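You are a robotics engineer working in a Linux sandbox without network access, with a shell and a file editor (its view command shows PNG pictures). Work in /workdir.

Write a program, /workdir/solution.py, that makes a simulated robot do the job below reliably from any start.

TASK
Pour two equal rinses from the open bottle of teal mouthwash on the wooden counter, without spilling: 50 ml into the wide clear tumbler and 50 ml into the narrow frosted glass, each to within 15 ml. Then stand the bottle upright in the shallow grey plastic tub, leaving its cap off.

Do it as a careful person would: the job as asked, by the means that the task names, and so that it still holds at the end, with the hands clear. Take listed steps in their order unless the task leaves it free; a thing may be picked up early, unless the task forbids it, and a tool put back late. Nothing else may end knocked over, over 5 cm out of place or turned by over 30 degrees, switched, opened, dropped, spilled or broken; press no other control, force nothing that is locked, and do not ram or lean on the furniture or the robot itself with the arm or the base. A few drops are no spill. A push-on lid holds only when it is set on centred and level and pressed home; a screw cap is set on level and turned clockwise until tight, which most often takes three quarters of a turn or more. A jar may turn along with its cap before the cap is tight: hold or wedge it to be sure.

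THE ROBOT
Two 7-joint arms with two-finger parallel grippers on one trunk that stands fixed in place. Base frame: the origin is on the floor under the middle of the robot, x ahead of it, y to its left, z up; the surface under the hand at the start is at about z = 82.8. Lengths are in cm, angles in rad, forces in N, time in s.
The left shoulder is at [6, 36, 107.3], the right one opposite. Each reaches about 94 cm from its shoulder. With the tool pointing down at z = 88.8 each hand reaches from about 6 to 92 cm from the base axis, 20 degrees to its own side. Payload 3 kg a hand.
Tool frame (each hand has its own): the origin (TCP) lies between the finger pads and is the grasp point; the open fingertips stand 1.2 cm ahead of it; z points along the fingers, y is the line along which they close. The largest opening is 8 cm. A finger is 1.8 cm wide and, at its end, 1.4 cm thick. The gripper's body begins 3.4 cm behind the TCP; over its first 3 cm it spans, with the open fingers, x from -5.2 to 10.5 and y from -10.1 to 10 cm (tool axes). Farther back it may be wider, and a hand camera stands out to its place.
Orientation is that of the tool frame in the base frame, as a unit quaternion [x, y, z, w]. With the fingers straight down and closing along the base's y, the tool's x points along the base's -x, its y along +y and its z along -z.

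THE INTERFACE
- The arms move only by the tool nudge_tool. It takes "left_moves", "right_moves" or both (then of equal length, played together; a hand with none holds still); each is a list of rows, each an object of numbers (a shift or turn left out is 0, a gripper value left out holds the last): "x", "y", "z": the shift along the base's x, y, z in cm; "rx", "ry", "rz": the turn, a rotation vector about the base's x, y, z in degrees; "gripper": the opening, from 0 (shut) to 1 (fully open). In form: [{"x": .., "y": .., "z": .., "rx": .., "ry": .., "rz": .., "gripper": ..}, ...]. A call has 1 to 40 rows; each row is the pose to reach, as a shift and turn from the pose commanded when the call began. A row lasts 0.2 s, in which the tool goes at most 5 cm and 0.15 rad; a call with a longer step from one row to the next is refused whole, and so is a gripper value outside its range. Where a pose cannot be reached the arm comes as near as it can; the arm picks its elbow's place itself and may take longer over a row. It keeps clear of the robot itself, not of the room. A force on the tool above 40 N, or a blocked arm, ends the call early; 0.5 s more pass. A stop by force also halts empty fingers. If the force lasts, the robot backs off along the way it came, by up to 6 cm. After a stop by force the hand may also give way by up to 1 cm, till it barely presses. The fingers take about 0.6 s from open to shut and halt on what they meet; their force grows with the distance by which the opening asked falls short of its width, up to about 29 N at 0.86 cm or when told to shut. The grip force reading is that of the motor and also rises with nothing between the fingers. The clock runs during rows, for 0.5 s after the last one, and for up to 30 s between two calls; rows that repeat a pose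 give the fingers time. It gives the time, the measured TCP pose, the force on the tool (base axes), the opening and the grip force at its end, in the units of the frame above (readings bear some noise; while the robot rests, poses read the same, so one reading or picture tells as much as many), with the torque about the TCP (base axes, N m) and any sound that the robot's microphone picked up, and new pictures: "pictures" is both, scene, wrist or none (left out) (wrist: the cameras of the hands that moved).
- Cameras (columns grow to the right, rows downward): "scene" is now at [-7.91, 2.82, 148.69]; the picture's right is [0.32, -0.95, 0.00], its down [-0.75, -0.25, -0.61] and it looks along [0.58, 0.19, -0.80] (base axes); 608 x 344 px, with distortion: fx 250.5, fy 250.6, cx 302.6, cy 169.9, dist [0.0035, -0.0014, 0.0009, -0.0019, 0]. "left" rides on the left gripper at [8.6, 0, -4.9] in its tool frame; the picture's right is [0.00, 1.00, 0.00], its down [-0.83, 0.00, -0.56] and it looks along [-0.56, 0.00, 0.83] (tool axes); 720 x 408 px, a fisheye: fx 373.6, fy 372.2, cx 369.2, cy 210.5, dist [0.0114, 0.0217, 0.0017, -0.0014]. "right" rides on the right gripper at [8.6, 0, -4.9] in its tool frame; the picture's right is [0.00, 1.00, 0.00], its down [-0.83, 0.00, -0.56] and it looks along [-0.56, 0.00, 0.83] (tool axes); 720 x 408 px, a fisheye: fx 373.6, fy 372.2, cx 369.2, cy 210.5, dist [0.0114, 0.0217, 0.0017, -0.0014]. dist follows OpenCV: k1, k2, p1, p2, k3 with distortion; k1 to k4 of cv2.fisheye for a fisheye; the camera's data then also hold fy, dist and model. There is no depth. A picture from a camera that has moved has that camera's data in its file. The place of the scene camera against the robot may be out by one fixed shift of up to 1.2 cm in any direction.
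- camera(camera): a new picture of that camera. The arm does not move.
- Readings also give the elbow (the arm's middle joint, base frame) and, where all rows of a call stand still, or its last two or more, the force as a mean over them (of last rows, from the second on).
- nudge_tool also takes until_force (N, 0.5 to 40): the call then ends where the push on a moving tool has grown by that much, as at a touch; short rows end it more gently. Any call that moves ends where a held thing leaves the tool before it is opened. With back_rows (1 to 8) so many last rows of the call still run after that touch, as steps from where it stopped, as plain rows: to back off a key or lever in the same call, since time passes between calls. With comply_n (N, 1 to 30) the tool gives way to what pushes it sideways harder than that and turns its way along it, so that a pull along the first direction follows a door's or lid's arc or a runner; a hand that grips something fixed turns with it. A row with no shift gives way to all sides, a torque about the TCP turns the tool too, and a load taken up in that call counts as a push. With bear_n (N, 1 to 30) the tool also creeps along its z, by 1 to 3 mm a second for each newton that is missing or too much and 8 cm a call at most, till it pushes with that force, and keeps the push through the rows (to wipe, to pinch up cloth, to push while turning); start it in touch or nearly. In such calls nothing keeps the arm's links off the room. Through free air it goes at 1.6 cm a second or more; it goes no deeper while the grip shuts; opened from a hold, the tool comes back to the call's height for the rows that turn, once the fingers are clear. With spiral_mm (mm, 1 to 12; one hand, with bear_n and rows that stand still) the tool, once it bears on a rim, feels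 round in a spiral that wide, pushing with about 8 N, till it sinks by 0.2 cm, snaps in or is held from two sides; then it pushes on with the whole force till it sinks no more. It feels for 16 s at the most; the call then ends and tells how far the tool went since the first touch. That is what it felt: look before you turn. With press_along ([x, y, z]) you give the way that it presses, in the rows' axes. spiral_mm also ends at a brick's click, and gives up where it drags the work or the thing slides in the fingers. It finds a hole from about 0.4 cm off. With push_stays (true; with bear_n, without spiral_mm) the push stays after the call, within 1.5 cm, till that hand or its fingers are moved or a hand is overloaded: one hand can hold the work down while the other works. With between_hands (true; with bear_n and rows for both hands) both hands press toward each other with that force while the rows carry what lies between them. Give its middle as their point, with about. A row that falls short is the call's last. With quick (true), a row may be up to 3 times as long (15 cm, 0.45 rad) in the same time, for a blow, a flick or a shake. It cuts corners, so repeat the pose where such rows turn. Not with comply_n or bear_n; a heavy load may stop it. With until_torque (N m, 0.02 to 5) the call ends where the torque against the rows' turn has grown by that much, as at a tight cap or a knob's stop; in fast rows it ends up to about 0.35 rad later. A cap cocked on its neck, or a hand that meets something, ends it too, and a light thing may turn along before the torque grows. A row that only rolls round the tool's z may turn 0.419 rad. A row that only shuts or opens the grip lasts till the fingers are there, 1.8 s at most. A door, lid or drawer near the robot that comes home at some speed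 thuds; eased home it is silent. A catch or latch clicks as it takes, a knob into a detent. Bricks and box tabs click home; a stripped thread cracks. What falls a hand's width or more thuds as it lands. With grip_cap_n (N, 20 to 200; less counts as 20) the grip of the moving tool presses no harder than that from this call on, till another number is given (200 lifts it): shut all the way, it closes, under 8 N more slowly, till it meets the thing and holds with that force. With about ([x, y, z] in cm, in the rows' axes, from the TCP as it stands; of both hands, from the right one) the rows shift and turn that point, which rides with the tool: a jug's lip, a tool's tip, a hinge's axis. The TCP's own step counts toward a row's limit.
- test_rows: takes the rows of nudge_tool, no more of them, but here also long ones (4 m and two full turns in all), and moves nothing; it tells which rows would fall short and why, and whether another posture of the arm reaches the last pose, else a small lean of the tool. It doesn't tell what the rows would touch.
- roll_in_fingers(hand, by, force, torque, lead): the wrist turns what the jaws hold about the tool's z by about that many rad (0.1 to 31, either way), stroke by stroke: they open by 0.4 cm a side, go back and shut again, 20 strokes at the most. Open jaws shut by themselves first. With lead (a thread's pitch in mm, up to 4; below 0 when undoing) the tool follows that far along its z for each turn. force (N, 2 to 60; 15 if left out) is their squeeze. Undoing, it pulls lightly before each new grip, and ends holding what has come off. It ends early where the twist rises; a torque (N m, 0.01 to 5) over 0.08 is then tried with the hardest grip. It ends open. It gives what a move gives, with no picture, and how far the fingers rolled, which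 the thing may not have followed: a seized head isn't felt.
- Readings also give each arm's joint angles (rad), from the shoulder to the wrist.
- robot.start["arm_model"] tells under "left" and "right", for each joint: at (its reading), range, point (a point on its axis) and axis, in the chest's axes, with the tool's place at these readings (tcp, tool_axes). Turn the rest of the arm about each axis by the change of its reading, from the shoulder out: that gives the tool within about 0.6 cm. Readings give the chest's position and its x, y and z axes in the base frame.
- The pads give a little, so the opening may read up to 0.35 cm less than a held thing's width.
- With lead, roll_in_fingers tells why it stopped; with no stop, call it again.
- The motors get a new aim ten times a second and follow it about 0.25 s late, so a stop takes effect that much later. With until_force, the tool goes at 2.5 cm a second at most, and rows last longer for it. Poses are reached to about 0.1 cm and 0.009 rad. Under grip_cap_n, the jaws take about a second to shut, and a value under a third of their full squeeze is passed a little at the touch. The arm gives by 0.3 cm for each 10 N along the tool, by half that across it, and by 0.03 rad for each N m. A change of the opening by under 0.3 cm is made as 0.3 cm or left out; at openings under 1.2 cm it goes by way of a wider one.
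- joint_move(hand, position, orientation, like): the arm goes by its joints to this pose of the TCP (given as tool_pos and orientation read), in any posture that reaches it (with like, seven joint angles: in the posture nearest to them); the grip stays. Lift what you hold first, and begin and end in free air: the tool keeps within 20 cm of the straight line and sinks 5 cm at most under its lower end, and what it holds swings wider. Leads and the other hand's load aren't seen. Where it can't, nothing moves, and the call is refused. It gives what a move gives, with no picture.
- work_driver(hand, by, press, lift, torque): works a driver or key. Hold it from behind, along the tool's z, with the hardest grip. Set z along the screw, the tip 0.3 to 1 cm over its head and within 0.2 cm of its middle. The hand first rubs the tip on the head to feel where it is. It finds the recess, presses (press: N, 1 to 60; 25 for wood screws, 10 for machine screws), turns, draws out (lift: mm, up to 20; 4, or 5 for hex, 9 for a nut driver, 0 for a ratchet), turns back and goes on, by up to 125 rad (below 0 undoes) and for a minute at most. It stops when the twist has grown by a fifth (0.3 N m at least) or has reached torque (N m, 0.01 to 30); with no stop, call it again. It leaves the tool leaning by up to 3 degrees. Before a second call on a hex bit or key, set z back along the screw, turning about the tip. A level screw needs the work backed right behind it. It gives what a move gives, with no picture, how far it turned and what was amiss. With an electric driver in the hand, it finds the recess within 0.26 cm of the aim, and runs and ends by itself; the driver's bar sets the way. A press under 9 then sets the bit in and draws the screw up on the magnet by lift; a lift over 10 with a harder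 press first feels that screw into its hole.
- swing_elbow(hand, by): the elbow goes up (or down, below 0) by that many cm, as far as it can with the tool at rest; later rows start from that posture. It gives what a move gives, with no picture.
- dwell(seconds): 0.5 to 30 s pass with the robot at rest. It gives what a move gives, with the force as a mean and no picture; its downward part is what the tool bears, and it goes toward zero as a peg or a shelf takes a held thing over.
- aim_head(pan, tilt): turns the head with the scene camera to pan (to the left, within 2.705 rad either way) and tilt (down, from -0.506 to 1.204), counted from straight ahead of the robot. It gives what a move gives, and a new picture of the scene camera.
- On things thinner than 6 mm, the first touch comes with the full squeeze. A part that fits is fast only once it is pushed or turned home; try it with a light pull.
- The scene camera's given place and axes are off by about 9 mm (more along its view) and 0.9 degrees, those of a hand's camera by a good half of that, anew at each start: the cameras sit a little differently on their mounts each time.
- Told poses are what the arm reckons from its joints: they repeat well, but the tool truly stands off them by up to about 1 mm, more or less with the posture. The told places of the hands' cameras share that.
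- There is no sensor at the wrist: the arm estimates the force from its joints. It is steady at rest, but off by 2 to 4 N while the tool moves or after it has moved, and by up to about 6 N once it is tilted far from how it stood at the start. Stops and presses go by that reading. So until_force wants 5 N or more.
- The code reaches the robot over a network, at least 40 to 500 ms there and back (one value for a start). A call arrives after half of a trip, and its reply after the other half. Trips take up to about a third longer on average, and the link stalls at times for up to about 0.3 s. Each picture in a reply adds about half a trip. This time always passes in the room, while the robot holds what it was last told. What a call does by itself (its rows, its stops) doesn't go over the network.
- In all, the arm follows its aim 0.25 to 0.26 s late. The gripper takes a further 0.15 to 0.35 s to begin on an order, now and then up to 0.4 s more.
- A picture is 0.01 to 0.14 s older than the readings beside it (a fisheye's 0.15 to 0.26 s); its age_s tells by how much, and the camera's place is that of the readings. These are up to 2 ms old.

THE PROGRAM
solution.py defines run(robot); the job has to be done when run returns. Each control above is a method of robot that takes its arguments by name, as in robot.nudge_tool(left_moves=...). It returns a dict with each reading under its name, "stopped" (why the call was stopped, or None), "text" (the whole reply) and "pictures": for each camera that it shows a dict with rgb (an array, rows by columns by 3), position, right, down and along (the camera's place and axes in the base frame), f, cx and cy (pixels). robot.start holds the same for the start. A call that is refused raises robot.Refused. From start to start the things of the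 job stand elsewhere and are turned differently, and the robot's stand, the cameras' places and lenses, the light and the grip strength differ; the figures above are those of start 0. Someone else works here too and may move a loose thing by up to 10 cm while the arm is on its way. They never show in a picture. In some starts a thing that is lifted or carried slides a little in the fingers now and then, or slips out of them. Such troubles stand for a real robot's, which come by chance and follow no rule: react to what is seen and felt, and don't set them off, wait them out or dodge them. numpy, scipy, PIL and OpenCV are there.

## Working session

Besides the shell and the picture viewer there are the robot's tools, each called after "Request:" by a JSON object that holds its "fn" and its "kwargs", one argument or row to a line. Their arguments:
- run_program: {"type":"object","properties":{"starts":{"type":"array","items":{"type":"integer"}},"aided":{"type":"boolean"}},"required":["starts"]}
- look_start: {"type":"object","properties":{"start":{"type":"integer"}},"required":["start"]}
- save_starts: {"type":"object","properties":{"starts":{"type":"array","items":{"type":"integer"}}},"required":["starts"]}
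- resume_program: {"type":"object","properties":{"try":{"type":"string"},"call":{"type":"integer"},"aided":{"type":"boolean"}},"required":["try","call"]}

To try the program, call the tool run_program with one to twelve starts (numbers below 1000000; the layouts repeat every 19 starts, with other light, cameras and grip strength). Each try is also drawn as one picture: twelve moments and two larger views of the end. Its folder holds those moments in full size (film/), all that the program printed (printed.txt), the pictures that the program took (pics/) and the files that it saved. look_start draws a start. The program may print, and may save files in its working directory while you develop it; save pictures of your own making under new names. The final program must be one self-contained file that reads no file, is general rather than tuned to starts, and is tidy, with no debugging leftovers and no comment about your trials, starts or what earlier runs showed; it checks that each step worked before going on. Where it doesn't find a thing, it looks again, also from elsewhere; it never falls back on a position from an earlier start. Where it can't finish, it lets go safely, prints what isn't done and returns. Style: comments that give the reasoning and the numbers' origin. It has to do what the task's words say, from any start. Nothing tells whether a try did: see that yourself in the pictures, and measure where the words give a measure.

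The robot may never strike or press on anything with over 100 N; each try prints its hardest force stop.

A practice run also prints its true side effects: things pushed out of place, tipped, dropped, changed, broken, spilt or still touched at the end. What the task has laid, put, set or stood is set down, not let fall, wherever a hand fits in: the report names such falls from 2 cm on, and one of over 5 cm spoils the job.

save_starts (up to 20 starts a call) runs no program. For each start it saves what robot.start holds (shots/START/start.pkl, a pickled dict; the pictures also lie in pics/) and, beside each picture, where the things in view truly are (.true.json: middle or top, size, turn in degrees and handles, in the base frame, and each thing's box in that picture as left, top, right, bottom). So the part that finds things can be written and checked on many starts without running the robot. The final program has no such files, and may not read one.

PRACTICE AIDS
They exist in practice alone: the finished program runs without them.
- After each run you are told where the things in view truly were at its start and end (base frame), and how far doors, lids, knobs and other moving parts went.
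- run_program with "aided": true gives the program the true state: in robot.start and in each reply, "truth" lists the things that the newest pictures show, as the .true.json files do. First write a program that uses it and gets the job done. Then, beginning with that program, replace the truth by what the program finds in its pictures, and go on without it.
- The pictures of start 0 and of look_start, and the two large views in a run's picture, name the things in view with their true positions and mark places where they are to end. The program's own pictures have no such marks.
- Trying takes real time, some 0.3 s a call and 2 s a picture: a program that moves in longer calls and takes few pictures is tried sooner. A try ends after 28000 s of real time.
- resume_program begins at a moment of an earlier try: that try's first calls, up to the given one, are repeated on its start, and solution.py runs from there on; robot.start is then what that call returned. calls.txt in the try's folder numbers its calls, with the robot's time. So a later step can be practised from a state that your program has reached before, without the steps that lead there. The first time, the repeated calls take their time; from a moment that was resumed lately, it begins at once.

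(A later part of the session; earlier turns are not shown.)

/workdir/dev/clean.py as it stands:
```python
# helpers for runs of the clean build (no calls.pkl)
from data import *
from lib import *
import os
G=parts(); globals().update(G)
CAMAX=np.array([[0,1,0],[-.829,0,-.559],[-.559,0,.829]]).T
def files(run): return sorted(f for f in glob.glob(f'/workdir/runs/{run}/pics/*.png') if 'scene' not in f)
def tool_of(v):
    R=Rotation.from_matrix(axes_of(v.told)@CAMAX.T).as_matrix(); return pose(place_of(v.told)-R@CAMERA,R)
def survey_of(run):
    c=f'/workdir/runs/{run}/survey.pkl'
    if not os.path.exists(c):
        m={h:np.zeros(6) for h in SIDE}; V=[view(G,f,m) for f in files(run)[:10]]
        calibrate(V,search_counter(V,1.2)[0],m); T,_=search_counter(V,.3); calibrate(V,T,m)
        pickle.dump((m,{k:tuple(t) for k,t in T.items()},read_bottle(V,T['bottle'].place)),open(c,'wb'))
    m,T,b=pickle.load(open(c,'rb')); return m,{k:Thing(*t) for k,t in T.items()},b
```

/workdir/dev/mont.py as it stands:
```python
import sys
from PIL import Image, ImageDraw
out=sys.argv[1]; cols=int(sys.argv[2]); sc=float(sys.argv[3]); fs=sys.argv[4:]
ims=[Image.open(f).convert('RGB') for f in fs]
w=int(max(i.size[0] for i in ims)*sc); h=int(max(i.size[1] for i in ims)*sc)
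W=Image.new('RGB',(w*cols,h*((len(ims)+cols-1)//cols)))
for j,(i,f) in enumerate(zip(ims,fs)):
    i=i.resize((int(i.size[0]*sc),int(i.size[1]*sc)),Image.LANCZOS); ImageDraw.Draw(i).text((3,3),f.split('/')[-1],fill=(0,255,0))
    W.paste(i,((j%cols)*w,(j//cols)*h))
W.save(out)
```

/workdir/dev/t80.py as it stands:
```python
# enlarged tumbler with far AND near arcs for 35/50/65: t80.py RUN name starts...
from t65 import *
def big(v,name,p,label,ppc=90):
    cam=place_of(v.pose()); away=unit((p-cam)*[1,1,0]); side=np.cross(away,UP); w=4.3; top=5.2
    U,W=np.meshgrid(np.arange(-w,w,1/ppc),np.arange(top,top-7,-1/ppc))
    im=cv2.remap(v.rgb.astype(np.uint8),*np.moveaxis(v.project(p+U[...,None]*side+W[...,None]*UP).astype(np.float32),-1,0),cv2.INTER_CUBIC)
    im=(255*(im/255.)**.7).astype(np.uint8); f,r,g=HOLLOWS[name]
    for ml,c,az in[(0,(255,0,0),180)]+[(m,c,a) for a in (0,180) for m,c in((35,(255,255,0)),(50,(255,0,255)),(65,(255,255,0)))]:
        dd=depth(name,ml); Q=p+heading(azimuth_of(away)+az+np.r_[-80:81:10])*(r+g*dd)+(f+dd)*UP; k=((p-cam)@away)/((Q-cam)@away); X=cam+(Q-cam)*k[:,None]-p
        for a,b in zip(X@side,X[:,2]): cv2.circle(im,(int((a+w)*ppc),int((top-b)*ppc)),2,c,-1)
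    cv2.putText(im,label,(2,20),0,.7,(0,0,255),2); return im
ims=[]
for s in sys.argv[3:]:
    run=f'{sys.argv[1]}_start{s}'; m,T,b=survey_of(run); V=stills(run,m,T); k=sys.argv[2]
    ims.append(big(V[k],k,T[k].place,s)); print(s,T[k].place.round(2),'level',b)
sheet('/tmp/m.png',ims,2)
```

Request:
{"fn": "run_program", "kwargs": {
  "starts": [5710,5711,5712,5713,5714,5715,5716,5717,5718,7608]
}}

```text
start 5710: the program ran to its end; ended at 272 s after 173 calls; force stops 0; side effects: none; picture: runs/025_start5710/film.png
truly, at the start (base frame, cm): mouthwash bottle middle [57.7, -6.4, 90.1], turned 153.0 degrees; rinsing cup middle [63.9, 14.0, 87.4], turned 128.0 degrees; toothbrush glass middle [75.5, 12.0, 88.1], turned 115.0 degrees; drip tub middle [76.3, -16.0, 84.2], turned 160.0 degrees; soap dispenser pump middle [93.8, 27.0, 98.8], slid to -0.0 (shut 0.0, open 1.4)
truly, at the end (base frame, cm): mouthwash bottle middle [76.3, -15.7, 90.5], turned -111.0 degrees; rinsing cup middle [63.9, 14.0, 87.4], turned 128.0 degrees; toothbrush glass middle [75.5, 12.0, 88.1], turned 115.0 degrees; drip tub middle [76.3, -16.0, 84.2], turned 160.0 degrees
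truly, parts that move: soap dispenser pump slides from 0 (shut) to 14 (open) mm: -0 at the start, -0 to -0 on the way, -0 at the end; ultraviolet box start button slides from 0 (shut) to 3 (open) mm: -0 at the start, -0 to -0 on the way, -0 at the end; top vanity drawer slides from 0 (shut) to 350 (open) mm: 0 at the start, 0 to 0 on the way, 0 at the end; ultraviolet box lid turns from 0 (shut) to 100 (open) degrees: -0 at the start, -0 to -0 on the way, -0 at the end; battery tester test button slides from 0 (shut) to 3 (open) mm: -0 at the start, -0 to -0 on the way, -0 at the end; top right bench drawer slides from 0 (shut) to 380 (open) mm: 0 at the start, 0 to 0 on the way, 0 at the end; middle vanity drawer slides from 0 (shut) to 350 (open) mm: 0 at the start, 0 to 0 on the way, 0 at the end; basin tap lever turns from 0 (shut) to 26 (open) degrees: -0 at the start, -0 to -0 on the way, -0 at the end
The tumbler holds 50 ml.
The glass holds 43 ml.
The glass holds 48 ml.

start 5711: the program ran to its end; ended at 146 s after 92 calls; force stops 0; side effects: none; picture: runs/025_start5711/film.png
truly, at the start (base frame, cm): mouthwash bottle middle [51.3, 3.4, 90.1], turned 153.0 degrees; rinsing cup middle [64.1, 18.2, 87.4], turned 64.0 degrees; toothbrush glass middle [46.5, 13.0, 88.1], turned -58.0 degrees; drip tub middle [67.9, -3.0, 84.2], turned -165.0 degrees; ultraviolet box start button middle [71.3, 29.0, 86.1], slid to -0.0 (shut 0.0, open 0.3); ultraviolet box lid middle [78.4, 37.0, 88.5], turned to -0.0 degrees (shut 0.0, open 100.0); soap dispenser pump middle [83.8, 17.0, 98.8], slid to -0.0 (shut 0.0, open 1.4); ultraviolet box middle [76.6, 37.0, 85.3], turned -90.0 degrees
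truly, at the end (base frame, cm): mouthwash bottle middle [68.1, -3.2, 90.5], turned -81.0 degrees; rinsing cup middle [64.1, 18.2, 87.4], turned 64.0 degrees; toothbrush glass middle [46.5, 13.0, 88.1], turned -58.0 degrees; drip tub middle [67.9, -3.0, 84.2], turned -165.0 degrees
truly, parts that move: ultraviolet box start button slides from 0 (shut) to 3 (open) mm: -0 at the start, -0 to -0 on the way, -0 at the end; ultraviolet box lid turns from 0 (shut) to 100 (open) degrees: -0 at the start, -0 to -0 on the way, -0 at the end; soap dispenser pump slides from 0 (shut) to 14 (open) mm: -0 at the start, -0 to -0 on the way, -0 at the end; top vanity drawer slides from 0 (shut) to 350 (open) mm: 0 at the start, 0 to 0 on the way, 0 at the end; battery tester test button slides from 0 (shut) to 3 (open) mm: -0 at the start, -0 to -0 on the way, -0 at the end; top right bench drawer slides from 0 (shut) to 380 (open) mm: 0 at the start, 0 to 0 on the way, 0 at the end; middle vanity drawer slides from 0 (shut) to 350 (open) mm: 0 at the start, 0 to 0 on the way, 0 at the end
The tumbler holds 43 ml.
The glass holds 48 ml.

start 5712: the program ran to its end; ended at 211 s after 145 calls; force stops 0; side effects: none; picture: runs/025_start5712/film.png
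truly, at the start (base frame, cm): mouthwash bottle middle [55.8, -8.9, 90.1], turned 79.0 degrees; rinsing cup middle [57.9, 5.9, 87.4], turned -75.0 degrees; toothbrush glass middle [63.0, 16.8, 88.1], turned -100.0 degrees; drip tub middle [78.5, -10.7, 84.2], turned -47.0 degrees; soap dispenser pump middle [93.8, 22.0, 98.8], slid to -0.0 (shut 0.0, open 1.4)
truly, at the end (base frame, cm): mouthwash bottle middle [78.6, -11.0, 90.5], turned 48.0 degrees; rinsing cup middle [57.9, 5.9, 87.4], turned -75.0 degrees; toothbrush glass middle [63.0, 16.8, 88.1], turned -100.0 degrees; drip tub middle [78.5, -10.7, 84.2], turned -47.0 degrees
truly, parts that move: soap dispenser pump slides from 0 (shut) to 14 (open) mm: -0 at the start, -0 to -0 on the way, -0 at the end; ultraviolet box start button slides from 0 (shut) to 3 (open) mm: -0 at the start, -0 to -0 on the way, -0 at the end; top vanity drawer slides from 0 (shut) to 350 (open) mm: 0 at the start, 0 to 0 on the way, 0 at the end; ultraviolet box lid turns from 0 (shut) to 100 (open) degrees: -0 at the start, -0 to -0 on the way, -0 at the end; middle vanity drawer slides from 0 (shut) to 350 (open) mm: 0 at the start, 0 to 0 on the way, 0 at the end
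The tumbler holds 48 ml.
The glass holds 45 ml.

start 5713: the program ran to its end; ended at 162 s after 103 calls; force stops 0; side effects: none; picture: runs/025_start5713/film.png
truly, at the start (base frame, cm): mouthwash bottle middle [51.2, -16.7, 90.1], turned -1.0 degrees; rinsing cup middle [59.0, 12.2, 87.4], turned 89.0 degrees; toothbrush glass middle [59.8, 3.2, 88.1], turned 5.0 degrees; drip tub middle [72.6, -14.9, 84.2], turned -133.0 degrees; soap dispenser pump middle [83.8, 27.0, 98.8], slid to -0.0 (shut 0.0, open 1.4); cleaning sponge middle [75.0, 24.0, 84.3]; ultraviolet box start button middle [71.3, 39.0, 86.1], slid to -0.0 (shut 0.0, open 0.3); cotton ball middle [97.2, -33.3, 121.6], turned -109.0 degrees; soap dispenser middle [85.0, 27.0, 89.5], turned -90.0 degrees; roll-on deodorant middle [98.0, -25.9, 125.5], turned -98.0 degrees; basin tap lever middle [87.5, -57.5, 102.7], turned to -0.0 degrees (shut 0.0, open 26.0)
truly, at the end (base frame, cm): mouthwash bottle middle [72.5, -14.8, 90.5], turned 136.0 degrees; rinsing cup middle [59.0, 12.2, 87.4], turned 89.0 degrees; toothbrush glass middle [59.8, 3.2, 88.1], turned 5.0 degrees; drip tub middle [72.6, -14.9, 84.2], turned -133.0 degrees
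truly, parts that move: soap dispenser pump slides from 0 (shut) to 14 (open) mm: -0 at the start, -0 to -0 on the way, -0 at the end; ultraviolet box start button slides from 0 (shut) to 3 (open) mm: -0 at the start, -0 to -0 on the way, -0 at the end; basin tap lever turns from 0 (shut) to 26 (open) degrees: -0 at the start, -0 to -0 on the way, -0 at the end; top vanity drawer slides from 0 (shut) to 350 (open) mm: 0 at the start, 0 to 0 on the way, 0 at the end; ultraviolet box lid turns from 0 (shut) to 100 (open) degrees: -0 at the start, -0 to -0 on the way, -0 at the end; battery tester test button slides from 0 (shut) to 3 (open) mm: -0 at the start, -0 to -0 on the way, -0 at the end
The tumbler holds 41 ml.
The tumbler holds 50 ml.
The glass holds 48 ml.

start 5714: the program ran to its end; ended at 150 s after 91 calls; force stops 0; side effects: none; picture: runs/025_start5714/film.png
truly, at the start (base frame, cm): mouthwash bottle middle [53.4, -18.7, 90.1], turned 98.0 degrees; rinsing cup middle [52.6, 16.2, 87.4], turned -122.0 degrees; toothbrush glass middle [79.2, -2.2, 88.1], turned 139.0 degrees; drip tub middle [80.0, -24.6, 84.2], turned -112.0 degrees; soap dispenser pump middle [88.8, 22.0, 98.8], slid to -0.0 (shut 0.0, open 1.4); cleaning sponge middle [80.0, 19.0, 84.3]; ultraviolet box start button middle [76.3, 34.0, 86.1], slid to -0.0 (shut 0.0, open 0.3)
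truly, at the end (base frame, cm): mouthwash bottle middle [80.2, -24.2, 90.5], turned 153.0 degrees; rinsing cup middle [52.6, 16.2, 87.4], turned -122.0 degrees; toothbrush glass middle [79.2, -2.2, 88.1], turned 139.0 degrees; drip tub middle [80.0, -24.6, 84.2], turned -112.0 degrees
truly, parts that move: soap dispenser pump slides from 0 (shut) to 14 (open) mm: -0 at the start, -0 to -0 on the way, -0 at the end; ultraviolet box start button slides from 0 (shut) to 3 (open) mm: -0 at the start, -0 to -0 on the way, -0 at the end; ultraviolet box lid turns from 0 (shut) to 100 (open) degrees: -0 at the start, -0 to -0 on the way, -0 at the end; top vanity drawer slides from 0 (shut) to 350 (open) mm: 0 at the start, 0 to 0 on the way, 0 at the end; top right bench drawer slides from 0 (shut) to 380 (open) mm: 0 at the start, 0 to 0 on the way, 0 at the end; battery charger power switch turns from 0 (shut) to 12 (open) degrees: -0 at the start, -0 to -0 on the way, -0 at the end; basin tap lever turns from 0 (shut) to 26 (open) degrees: -0 at the start, -0 to -0 on the way, -0 at the end
The tumbler holds 44 ml.
The glass holds 48 ml.

start 5715: the program ran to its end; ended at 171 s after 93 calls; force stops 0; side effects: none; picture: runs/025_start5715/film.png
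truly, at the start (base frame, cm): mouthwash bottle middle [53.6, -29.4, 90.1], turned -179.0 degrees; rinsing cup middle [51.2, 4.0, 87.4], turned -50.0 degrees; toothbrush glass middle [61.1, 17.7, 88.1], turned -129.0 degrees; drip tub middle [75.0, -0.1, 84.2], turned 71.0 degrees; soap dispenser pump middle [88.8, 17.0, 98.8], slid to -0.0 (shut 0.0, open 1.4); ultraviolet box start button middle [76.3, 29.0, 86.1], slid to -0.0 (shut 0.0, open 0.3); ultraviolet box lid middle [83.4, 37.0, 88.5], turned to -0.0 degrees (shut 0.0, open 100.0); cleaning sponge middle [80.0, 14.0, 84.3]; ultraviolet box middle [81.6, 37.0, 85.3], turned -90.0 degrees; soap dispenser middle [90.0, 17.0, 89.5], turned -90.0 degrees
truly, at the end (base frame, cm): mouthwash bottle middle [75.3, -0.2, 90.5], turned -19.0 degrees; rinsing cup middle [51.2, 4.0, 87.4], turned -50.0 degrees; toothbrush glass middle [61.1, 17.7, 88.1], turned -129.0 degrees; drip tub middle [75.0, -0.1, 84.2], turned 71.0 degrees
truly, parts that move: soap dispenser pump slides from 0 (shut) to 14 (open) mm: -0 at the start, -0 to -0 on the way, -0 at the end; ultraviolet box start button slides from 0 (shut) to 3 (open) mm: -0 at the start, -0 to -0 on the way, -0 at the end; ultraviolet box lid turns from 0 (shut) to 100 (open) degrees: -0 at the start, -0 to -0 on the way, -0 at the end; top vanity drawer slides from 0 (shut) to 350 (open) mm: 0 at the start, 0 to 0 on the way, 0 at the end; battery tester test button slides from 0 (shut) to 3 (open) mm: -0 at the start, -0 to -0 on the way, -0 at the end; top right bench drawer slides from 0 (shut) to 380 (open) mm: 0 at the start, 0 to 0 on the way, 0 at the end; middle vanity drawer slides from 0 (shut) to 350 (open) mm: 0 at the start, 0 to 0 on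 the way, 0 at the end
The tumbler holds 44 ml.
The glass holds 50 ml.

start 5716: the program ran to its end; ended at 201 s after 142 calls; force stops 0; side effects: none; picture: runs/025_start5716/film.png
truly, at the start (base frame, cm): mouthwash bottle middle [58.6, -23.3, 90.1], turned -125.0 degrees; rinsing cup middle [51.7, 16.6, 87.4], turned 83.0 degrees; toothbrush glass middle [62.9, 8.0, 88.1], turned 157.0 degrees; drip tub middle [75.3, -0.2, 84.2], turned 12.0 degrees; soap dispenser pump middle [83.8, 27.0, 98.8], slid to -0.0 (shut 0.0, open 1.4); ultraviolet box start button middle [71.3, 39.0, 86.1], slid to -0.0 (shut 0.0, open 0.3); roll-on deodorant cap middle [98.0, -25.9, 129.1], turned -98.0 degrees; cleaning sponge middle [75.0, 24.0, 84.3]; cotton bud pot middle [100.0, -20.5, 124.9], turned -85.0 degrees; hair wax jar middle [100.0, -12.1, 124.4], turned -98.0 degrees; cotton bud pot lid middle [100.0, -20.5, 128.4], turned -85.0 degrees; hair wax jar lid middle [100.0, -12.1, 127.0], turned -98.0 degrees; mouthwash bottle cap middle [87.0, -17.0, 83.8], turned -90.0 degrees; soap dispenser middle [85.0, 27.0, 89.5], turned -90.0 degrees; ultraviolet box lid middle [78.4, 47.0, 88.5], turned to -0.0 degrees (shut 0.0, open 100.0); hair clay jar middle [100.2, -5.3, 124.5], turned -98.0 degrees
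truly, at the end (base frame, cm): mouthwash bottle middle [75.6, -0.2, 90.5], turned -83.0 degrees; rinsing cup middle [51.7, 16.6, 87.4], turned 83.0 degrees; toothbrush glass middle [62.9, 8.0, 88.1], turned 157.0 degrees; drip tub middle [75.3, -0.2, 84.2], turned 12.0 degrees
truly, parts that move: soap dispenser pump slides from 0 (shut) to 14 (open) mm: -0 at the start, -0 to -0 on the way, -0 at the end; ultraviolet box start button slides from 0 (shut) to 3 (open) mm: -0 at the start, -0 to -0 on the way, -0 at the end; ultraviolet box lid turns from 0 (shut) to 100 (open) degrees: -0 at the start, -0 to -0 on the way, -0 at the end; basin tap lever turns from 0 (shut) to 26 (open) degrees: -0 at the start, -0 to -0 on the way, -0 at the end; top vanity drawer slides from 0 (shut) to 350 (open) mm: 0 at the start, 0 to 0 on the way, 0 at the end; middle vanity drawer slides from 0 (shut) to 350 (open) mm: 0 at the start, 0 to 0 on the way, 0 at the end
Setback: the bottle is not in the fingers any more.
The tumbler holds 43 ml.
The tumbler holds 48 ml.
The glass holds 47 ml.

start 5717: the program ran to its end; ended at 183 s after 106 calls; force stops 0; side effects: none; picture: runs/025_start5717/film.png
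truly, at the start (base frame, cm): mouthwash bottle middle [67.9, -3.4, 90.1], turned -120.0 degrees; rinsing cup middle [56.8, -0.3, 87.4], turned 54.0 degrees; toothbrush glass middle [58.0, -13.0, 88.1], turned 57.0 degrees; drip tub middle [82.7, 3.0, 84.2], turned 94.0 degrees; ultraviolet box start button middle [81.3, 29.0, 86.1], slid to -0.0 (shut 0.0, open 0.3); soap dispenser pump middle [93.8, 17.0, 98.8], slid to -0.0 (shut 0.0, open 1.4)
truly, at the end (base frame, cm): mouthwash bottle middle [82.4, 3.0, 90.5], turned 10.0 degrees; rinsing cup middle [56.8, -0.3, 87.4], turned 54.0 degrees; toothbrush glass middle [58.0, -13.0, 88.1], turned 57.0 degrees; drip tub middle [82.7, 3.0, 84.2], turned 94.0 degrees
truly, parts that move: ultraviolet box start button slides from 0 (shut) to 3 (open) mm: -0 at the start, -0 to -0 on the way, -0 at the end; soap dispenser pump slides from 0 (shut) to 14 (open) mm: -0 at the start, -0 to -0 on the way, -0 at the end; ultraviolet box lid turns from 0 (shut) to 100 (open) degrees: -0 at the start, -0 to -0 on the way, -0 at the end; top vanity drawer slides from 0 (shut) to 350 (open) mm: 0 at the start, 0 to 0 on the way, 0 at the end; middle vanity drawer slides from 0 (shut) to 350 (open) mm: 0 at the start, 0 to 0 on the way, 0 at the end; basin tap lever turns from 0 (shut) to 26 (open) degrees: -0 at the start, -0 to -0 on the way, -0 at the end; battery charger power switch turns from 0 (shut) to 12 (open) degrees: -0 at the start, -0 to -0 on the way, -0 at the end
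The tumbler holds 43 ml.
The tumbler holds 51 ml.
The glass holds 48 ml.

start 5718: the program ran to its end; ended at 150 s after 95 calls; force stops 0; side effects: none; picture: runs/025_start5718/film.png
truly, at the start (base frame, cm): mouthwash bottle middle [49.1, -35.2, 90.1], turned 83.0 degrees; rinsing cup middle [66.1, -5.3, 87.4], turned 5.0 degrees; toothbrush glass middle [53.1, -7.0, 88.1], turned -52.0 degrees; drip tub middle [79.5, -20.1, 84.2], turned 13.0 degrees; soap dispenser pump middle [88.8, 17.0, 98.8], slid to -0.0 (shut 0.0, open 1.4)
truly, at the end (base frame, cm): mouthwash bottle middle [79.6, -19.9, 90.5], turned -88.0 degrees; rinsing cup middle [66.1, -5.3, 87.4], turned 5.0 degrees; toothbrush glass middle [53.1, -7.0, 88.1], turned -52.0 degrees; drip tub middle [79.5, -20.1, 84.2], turned 13.0 degrees
truly, parts that move: soap dispenser pump slides from 0 (shut) to 14 (open) mm: -0 at the start, -0 to -0 on the way, -0 at the end; ultraviolet box start button slides from 0 (shut) to 3 (open) mm: -0 at the start, -0 to -0 on the way, -0 at the end; ultraviolet box lid turns from 0 (shut) to 100 (open) degrees: -0 at the start, -0 to -0 on the way, -0 at the end; top vanity drawer slides from 0 (shut) to 350 (open) mm: 0 at the start, 0 to 0 on the way, 0 at the end; battery tester test button slides from 0 (shut) to 3 (open) mm: -0 at the start, -0 to -0 on the way, -0 at the end
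The tumbler holds 46 ml.
The glass holds 45 ml.

start 7608: the program ran to its end; ended at 166 s after 90 calls; force stops 0; side effects: none; picture: runs/025_start7608/film.png
truly, at the start (base frame, cm): mouthwash bottle middle [77.3, -32.3, 90.1], turned -66.0 degrees; rinsing cup middle [57.0, -9.0, 87.4], turned 145.0 degrees; toothbrush glass middle [53.3, 17.6, 88.1], turned 179.0 degrees; drip tub middle [60.6, -27.1, 84.2], turned -98.0 degrees; soap dispenser pump middle [88.8, 17.0, 98.8], slid to -0.0 (shut 0.0, open 1.4); ultraviolet box start button middle [76.3, 29.0, 86.1], slid to -0.0 (shut 0.0, open 0.3); cleaning sponge middle [80.0, 14.0, 84.3]; soap dispenser middle [90.0, 17.0, 89.5], turned -90.0 degrees; ultraviolet box lid middle [83.4, 37.0, 88.5], turned to -0.0 degrees (shut 0.0, open 100.0); ultraviolet box middle [81.6, 37.0, 85.3], turned -90.0 degrees; basin plug middle [90.0, 7.0, 84.1], turned -90.0 degrees
truly, at the end (base frame, cm): mouthwash bottle middle [58.0, -26.6, 90.5], turned 172.0 degrees; rinsing cup middle [57.0, -9.0, 87.4], turned 145.0 degrees; toothbrush glass middle [53.3, 17.6, 88.1], turned 179.0 degrees; drip tub middle [60.6, -27.1, 84.2], turned -98.0 degrees
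truly, parts that move: soap dispenser pump slides from 0 (shut) to 14 (open) mm: -0 at the start, -0 to -0 on the way, -0 at the end; ultraviolet box start button slides from 0 (shut) to 3 (open) mm: -0 at the start, -0 to -0 on the way, -0 at the end; ultraviolet box lid turns from 0 (shut) to 100 (open) degrees: -0 at the start, -0 to -0 on the way, -0 at the end; top vanity drawer slides from 0 (shut) to 350 (open) mm: 0 at the start, 0 to 0 on the way, 0 at the end; basin tap lever turns from 0 (shut) to 26 (open) degrees: -0 at the start, -0 to -0 on the way, -0 at the end; battery tester test button slides from 0 (shut) to 3 (open) mm: -0 at the start, -0 to -0 on the way, -0 at the end; top right bench drawer slides from 0 (shut) to 380 (open) mm: 0 at the start, 0 to 0 on the way, 0 at the end
The tumbler holds 50 ml.
The glass holds 44 ml.
```

```bash
cd /workdir/dev; cmp solution_022.py /workdir/solution.py && echo same; S="5710 5711 5712 5713 5714 5715 5716 5717 5718 7608"; python t65.py 025 $S; python - $S <<'E'
import sys,cv2,numpy as np
ims=[]
for s in sys.argv[1:]:
    im=cv2.imread(f'/workdir/runs/025_start{s}/film.png')[618:980,:640].copy(); cv2.putText(im,s,(5,25),0,.9,(0,0,255),2); ims.append(im)
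ims+=[np.zeros_like(ims[0])]*2
cv2.imwrite('/tmp/m2.png',np.vstack([np.hstack(ims[i:i+3]) for i in range(0,12,3)]))
E
```

```text
same
```

View /tmp/m.png

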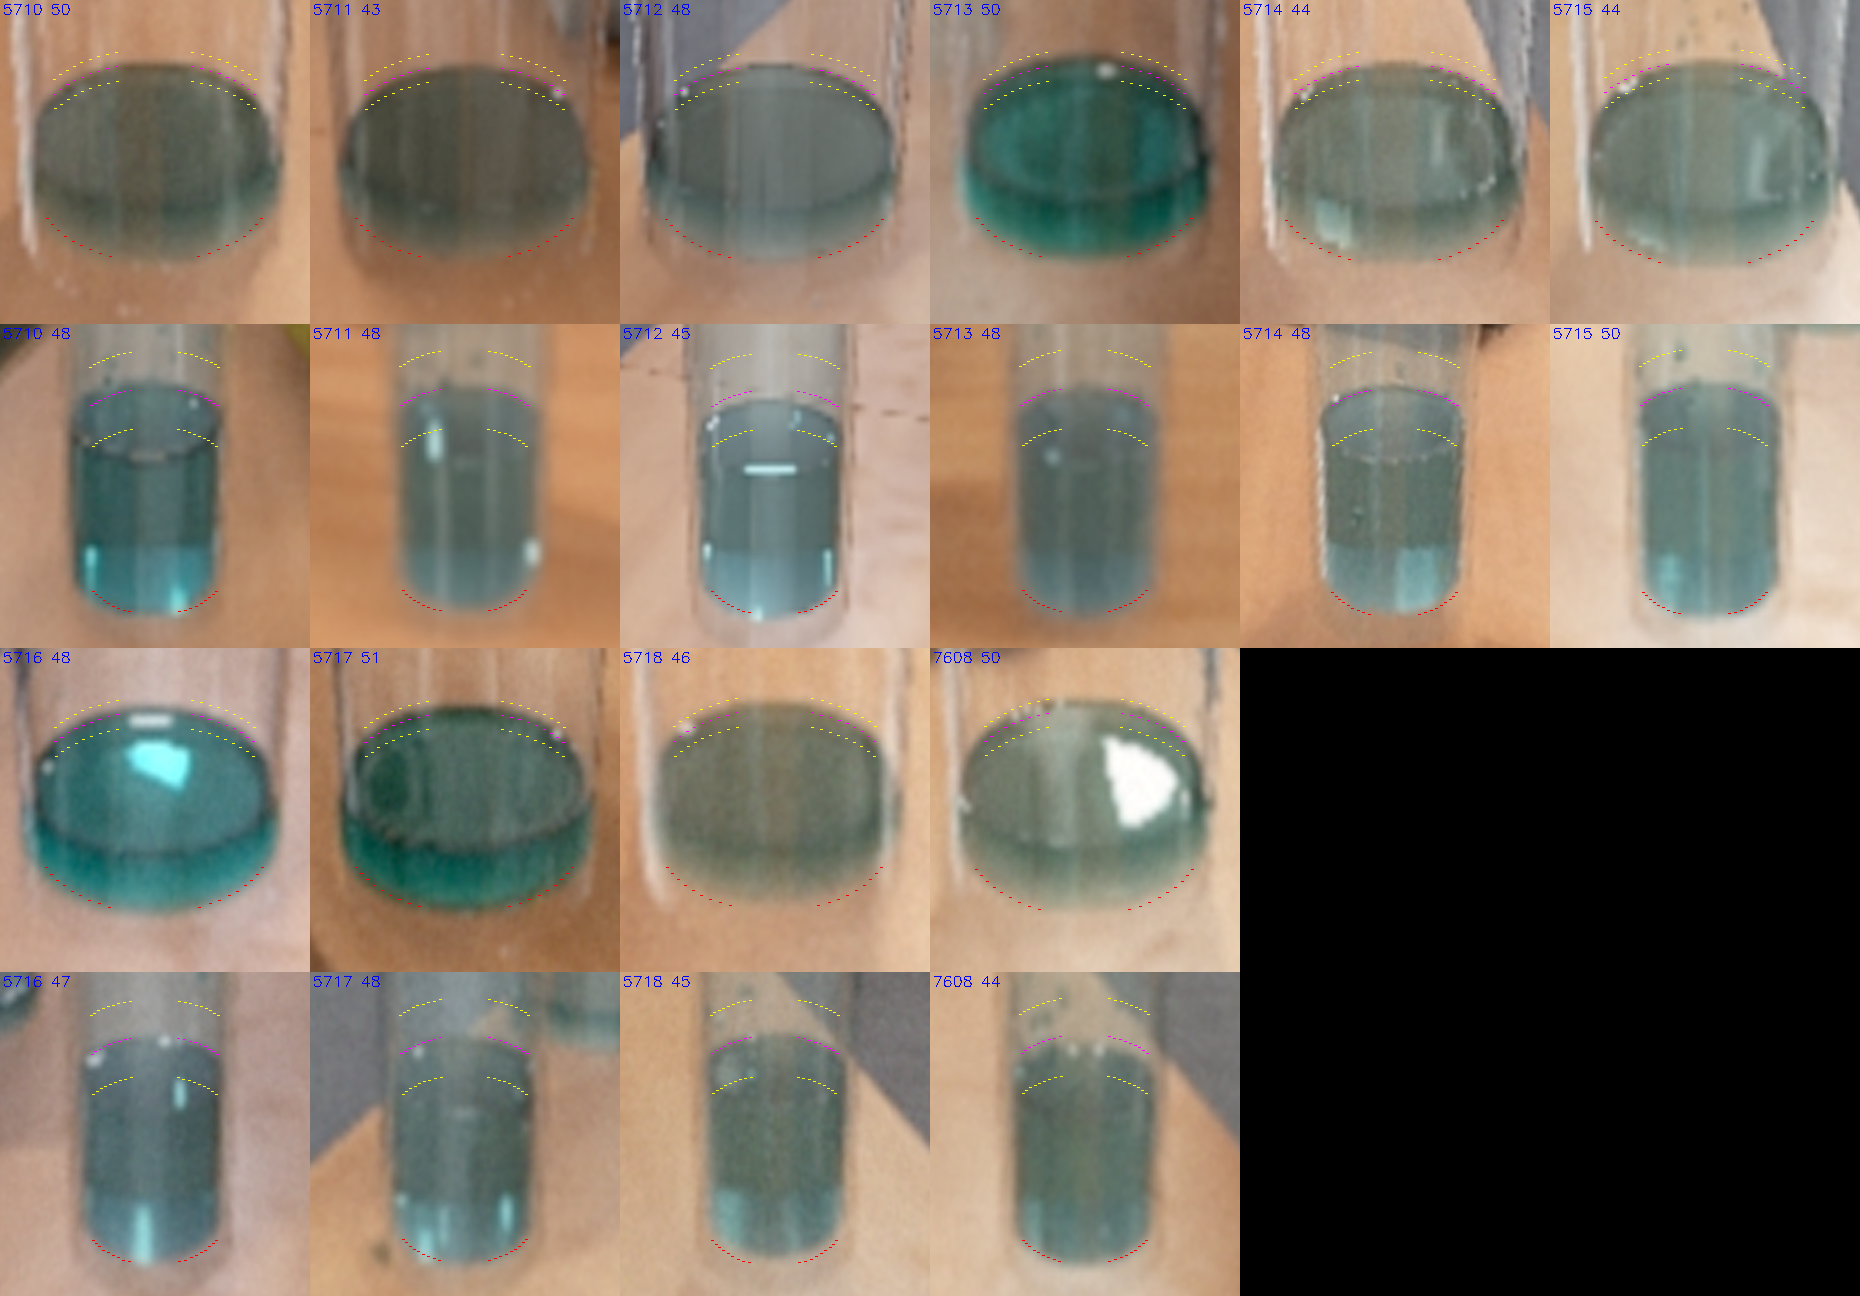

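View /tmp/m2.png

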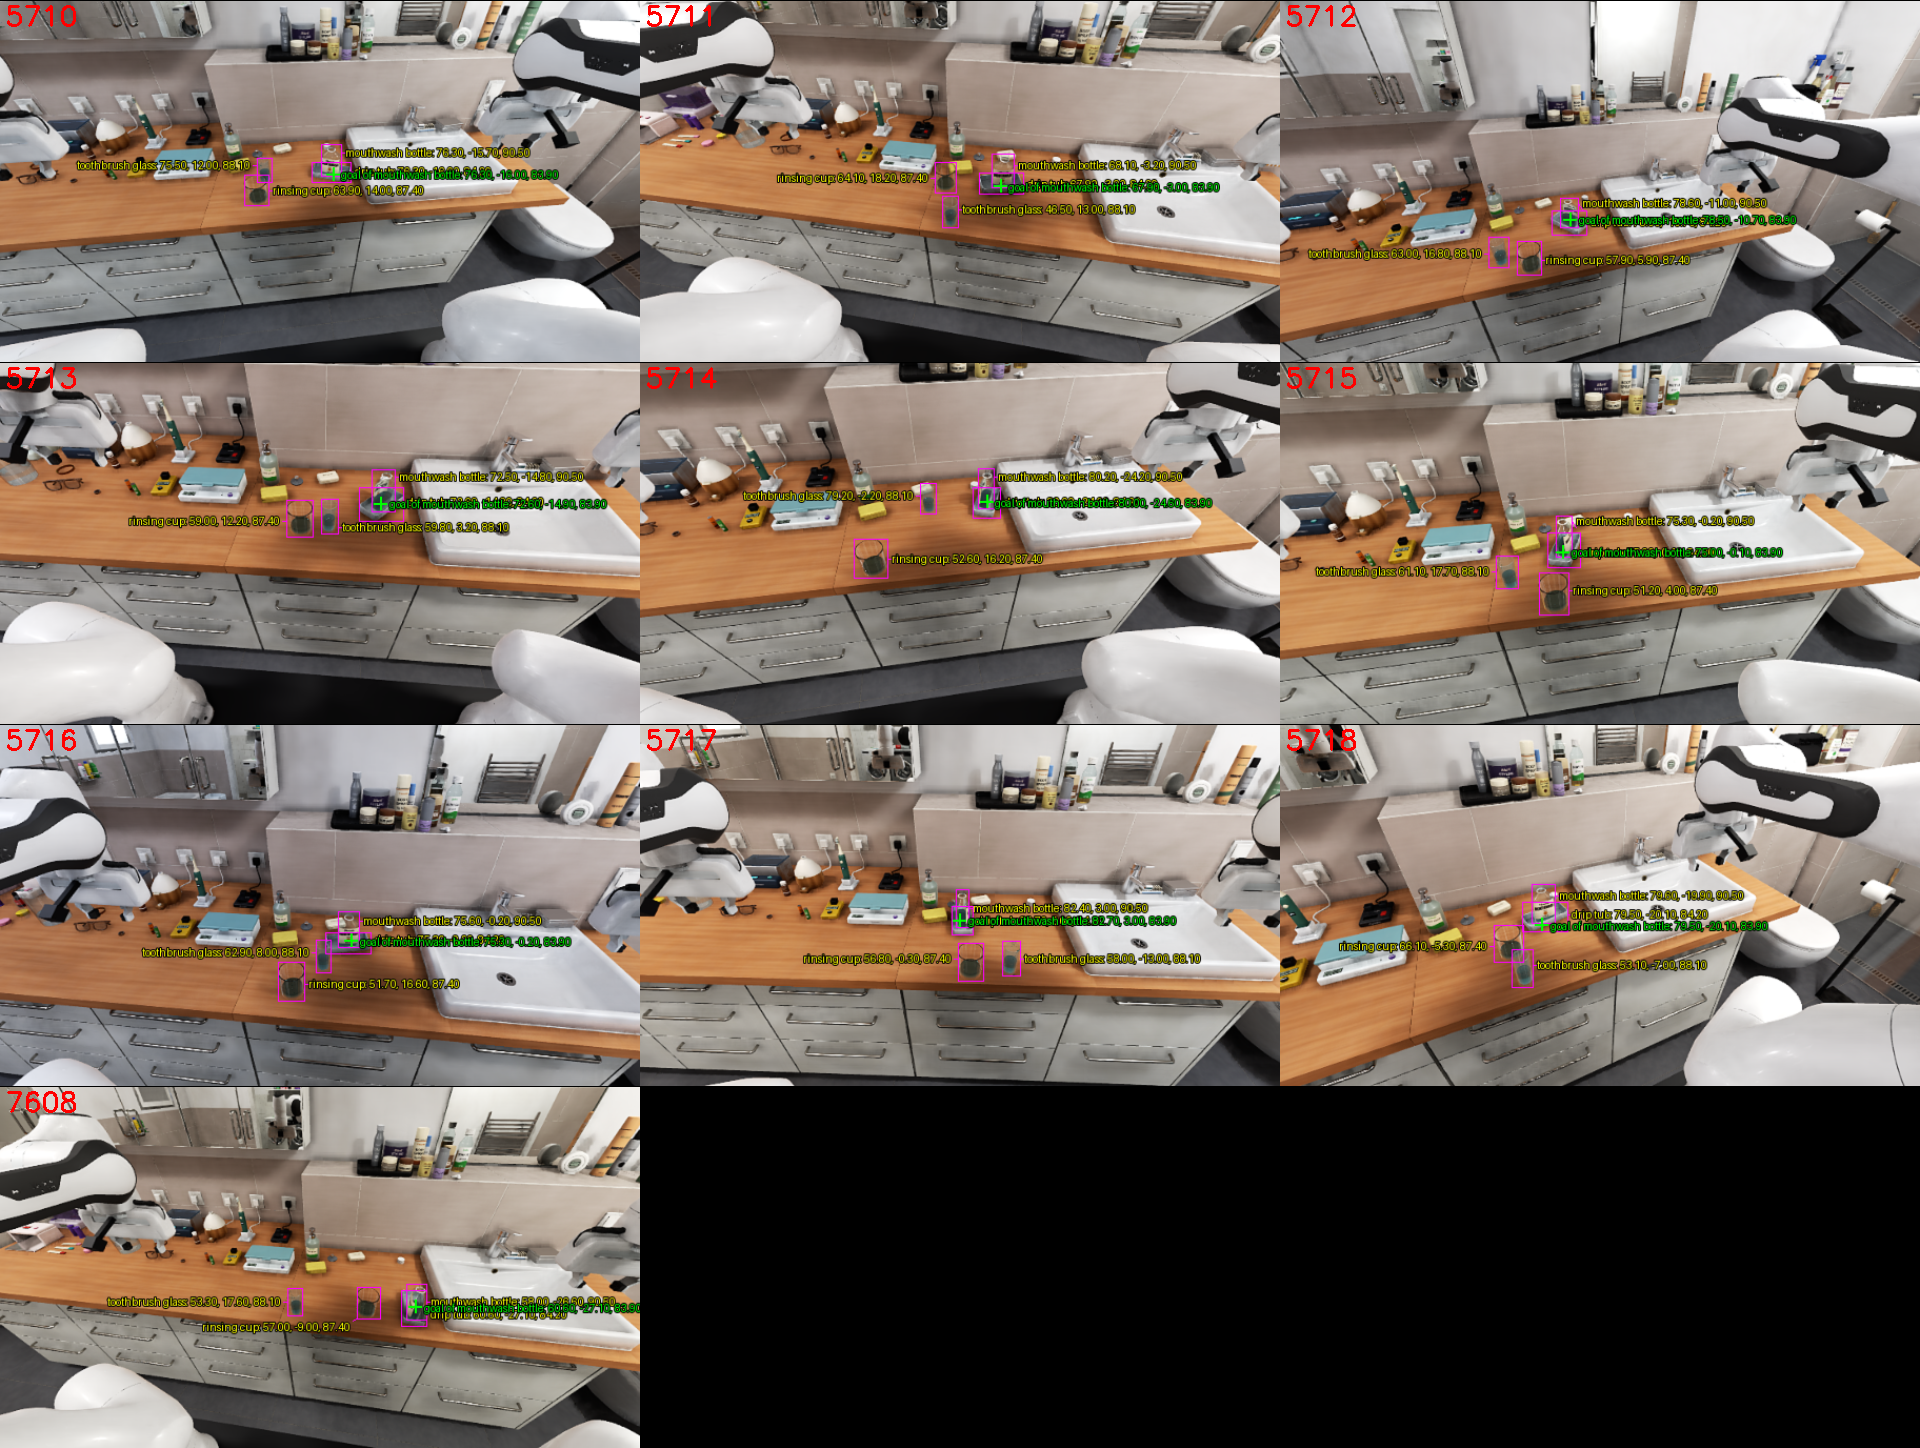

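```bash
cd /workdir/dev; python t80.py 025 tumbler 7608 5718; cd /workdir/runs; sed -n 20,34p 025_start5716/calls.txt | tr '\n' ';'; python ../dev/mont.py /tmp/m2.png 4 0.62 $(ls 025_start5716/pics/*.png | sed -n 12,17p) $(ls 025_start7608/pics/*.png | tail -2); cd /workdir; cmp dev/solution_022.py solution.py && cmp runs/025_start7608/solution.py solution.py && echo "final = tested"
```

```text
7608 [56.97 -8.98 82.8 ] level (np.float64(115.66139489598518), 6.808272777510648)
5718 [66.1  -5.34 82.8 ] level (np.float64(87.82433799715285), 7.630587675791492)
20 47.6 s nudge_tool;21 47.8 s test_rows;22 51.4 s nudge_tool;23 51.4 s camera;24 53.3 s nudge_tool;25 55.1 s nudge_tool;26 55.2 s camera;27 56.9 s nudge_tool;28 58.4 s nudge_tool;29 58.5 s camera;30 58.8 s test_rows;31 61.3 s nudge_tool;32 62.5 s nudge_tool;33 62.6 s test_rows;34 67.3 s nudge_tool;final = tested
```

View /tmp/m.png

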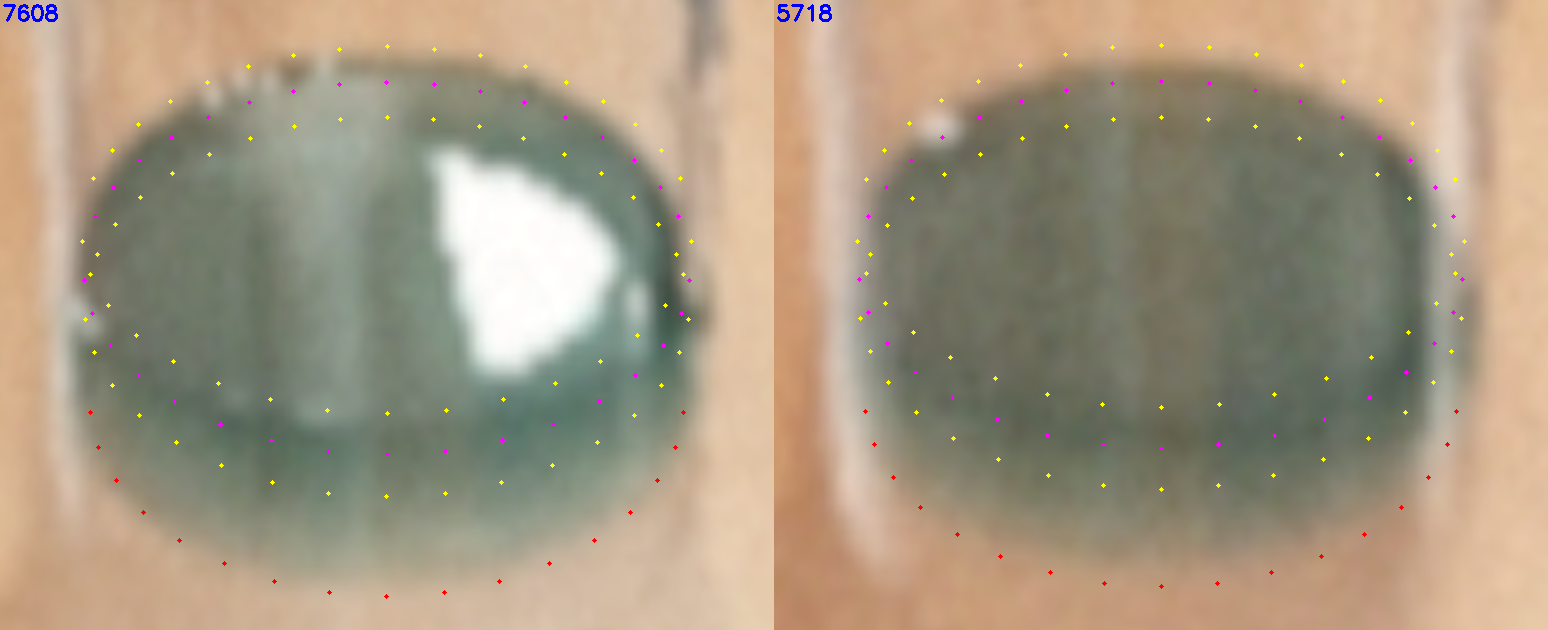

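View /tmp/m2.png

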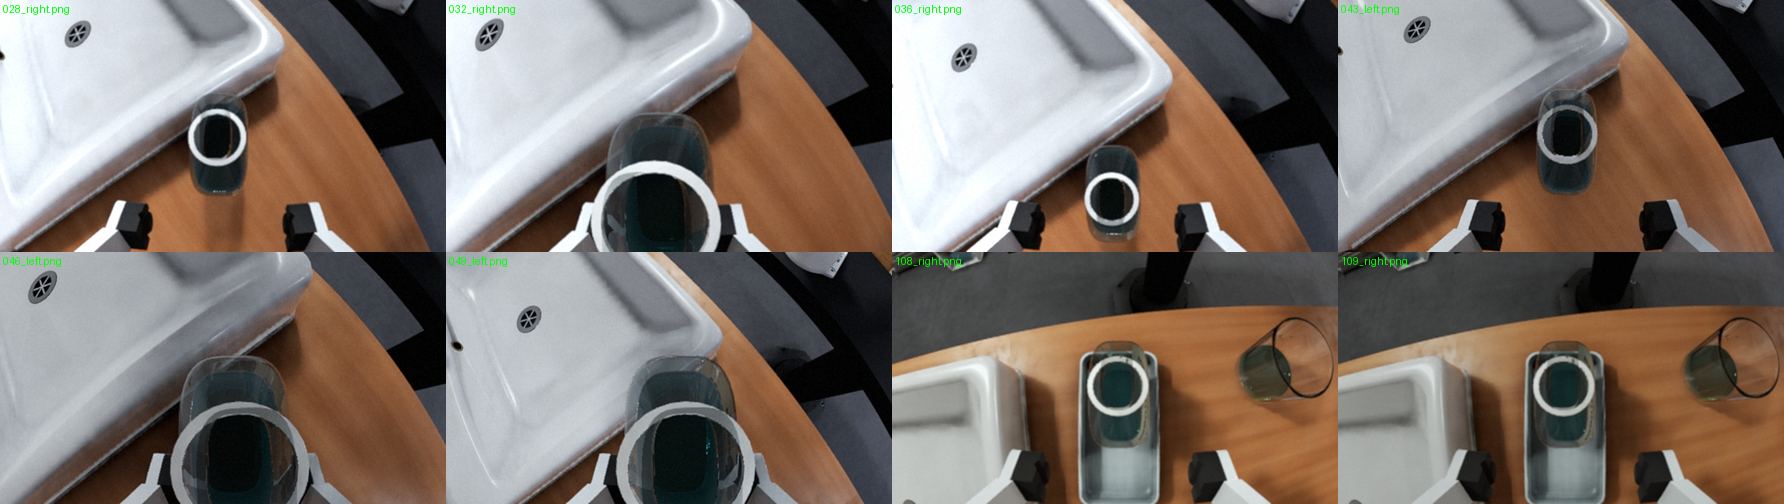

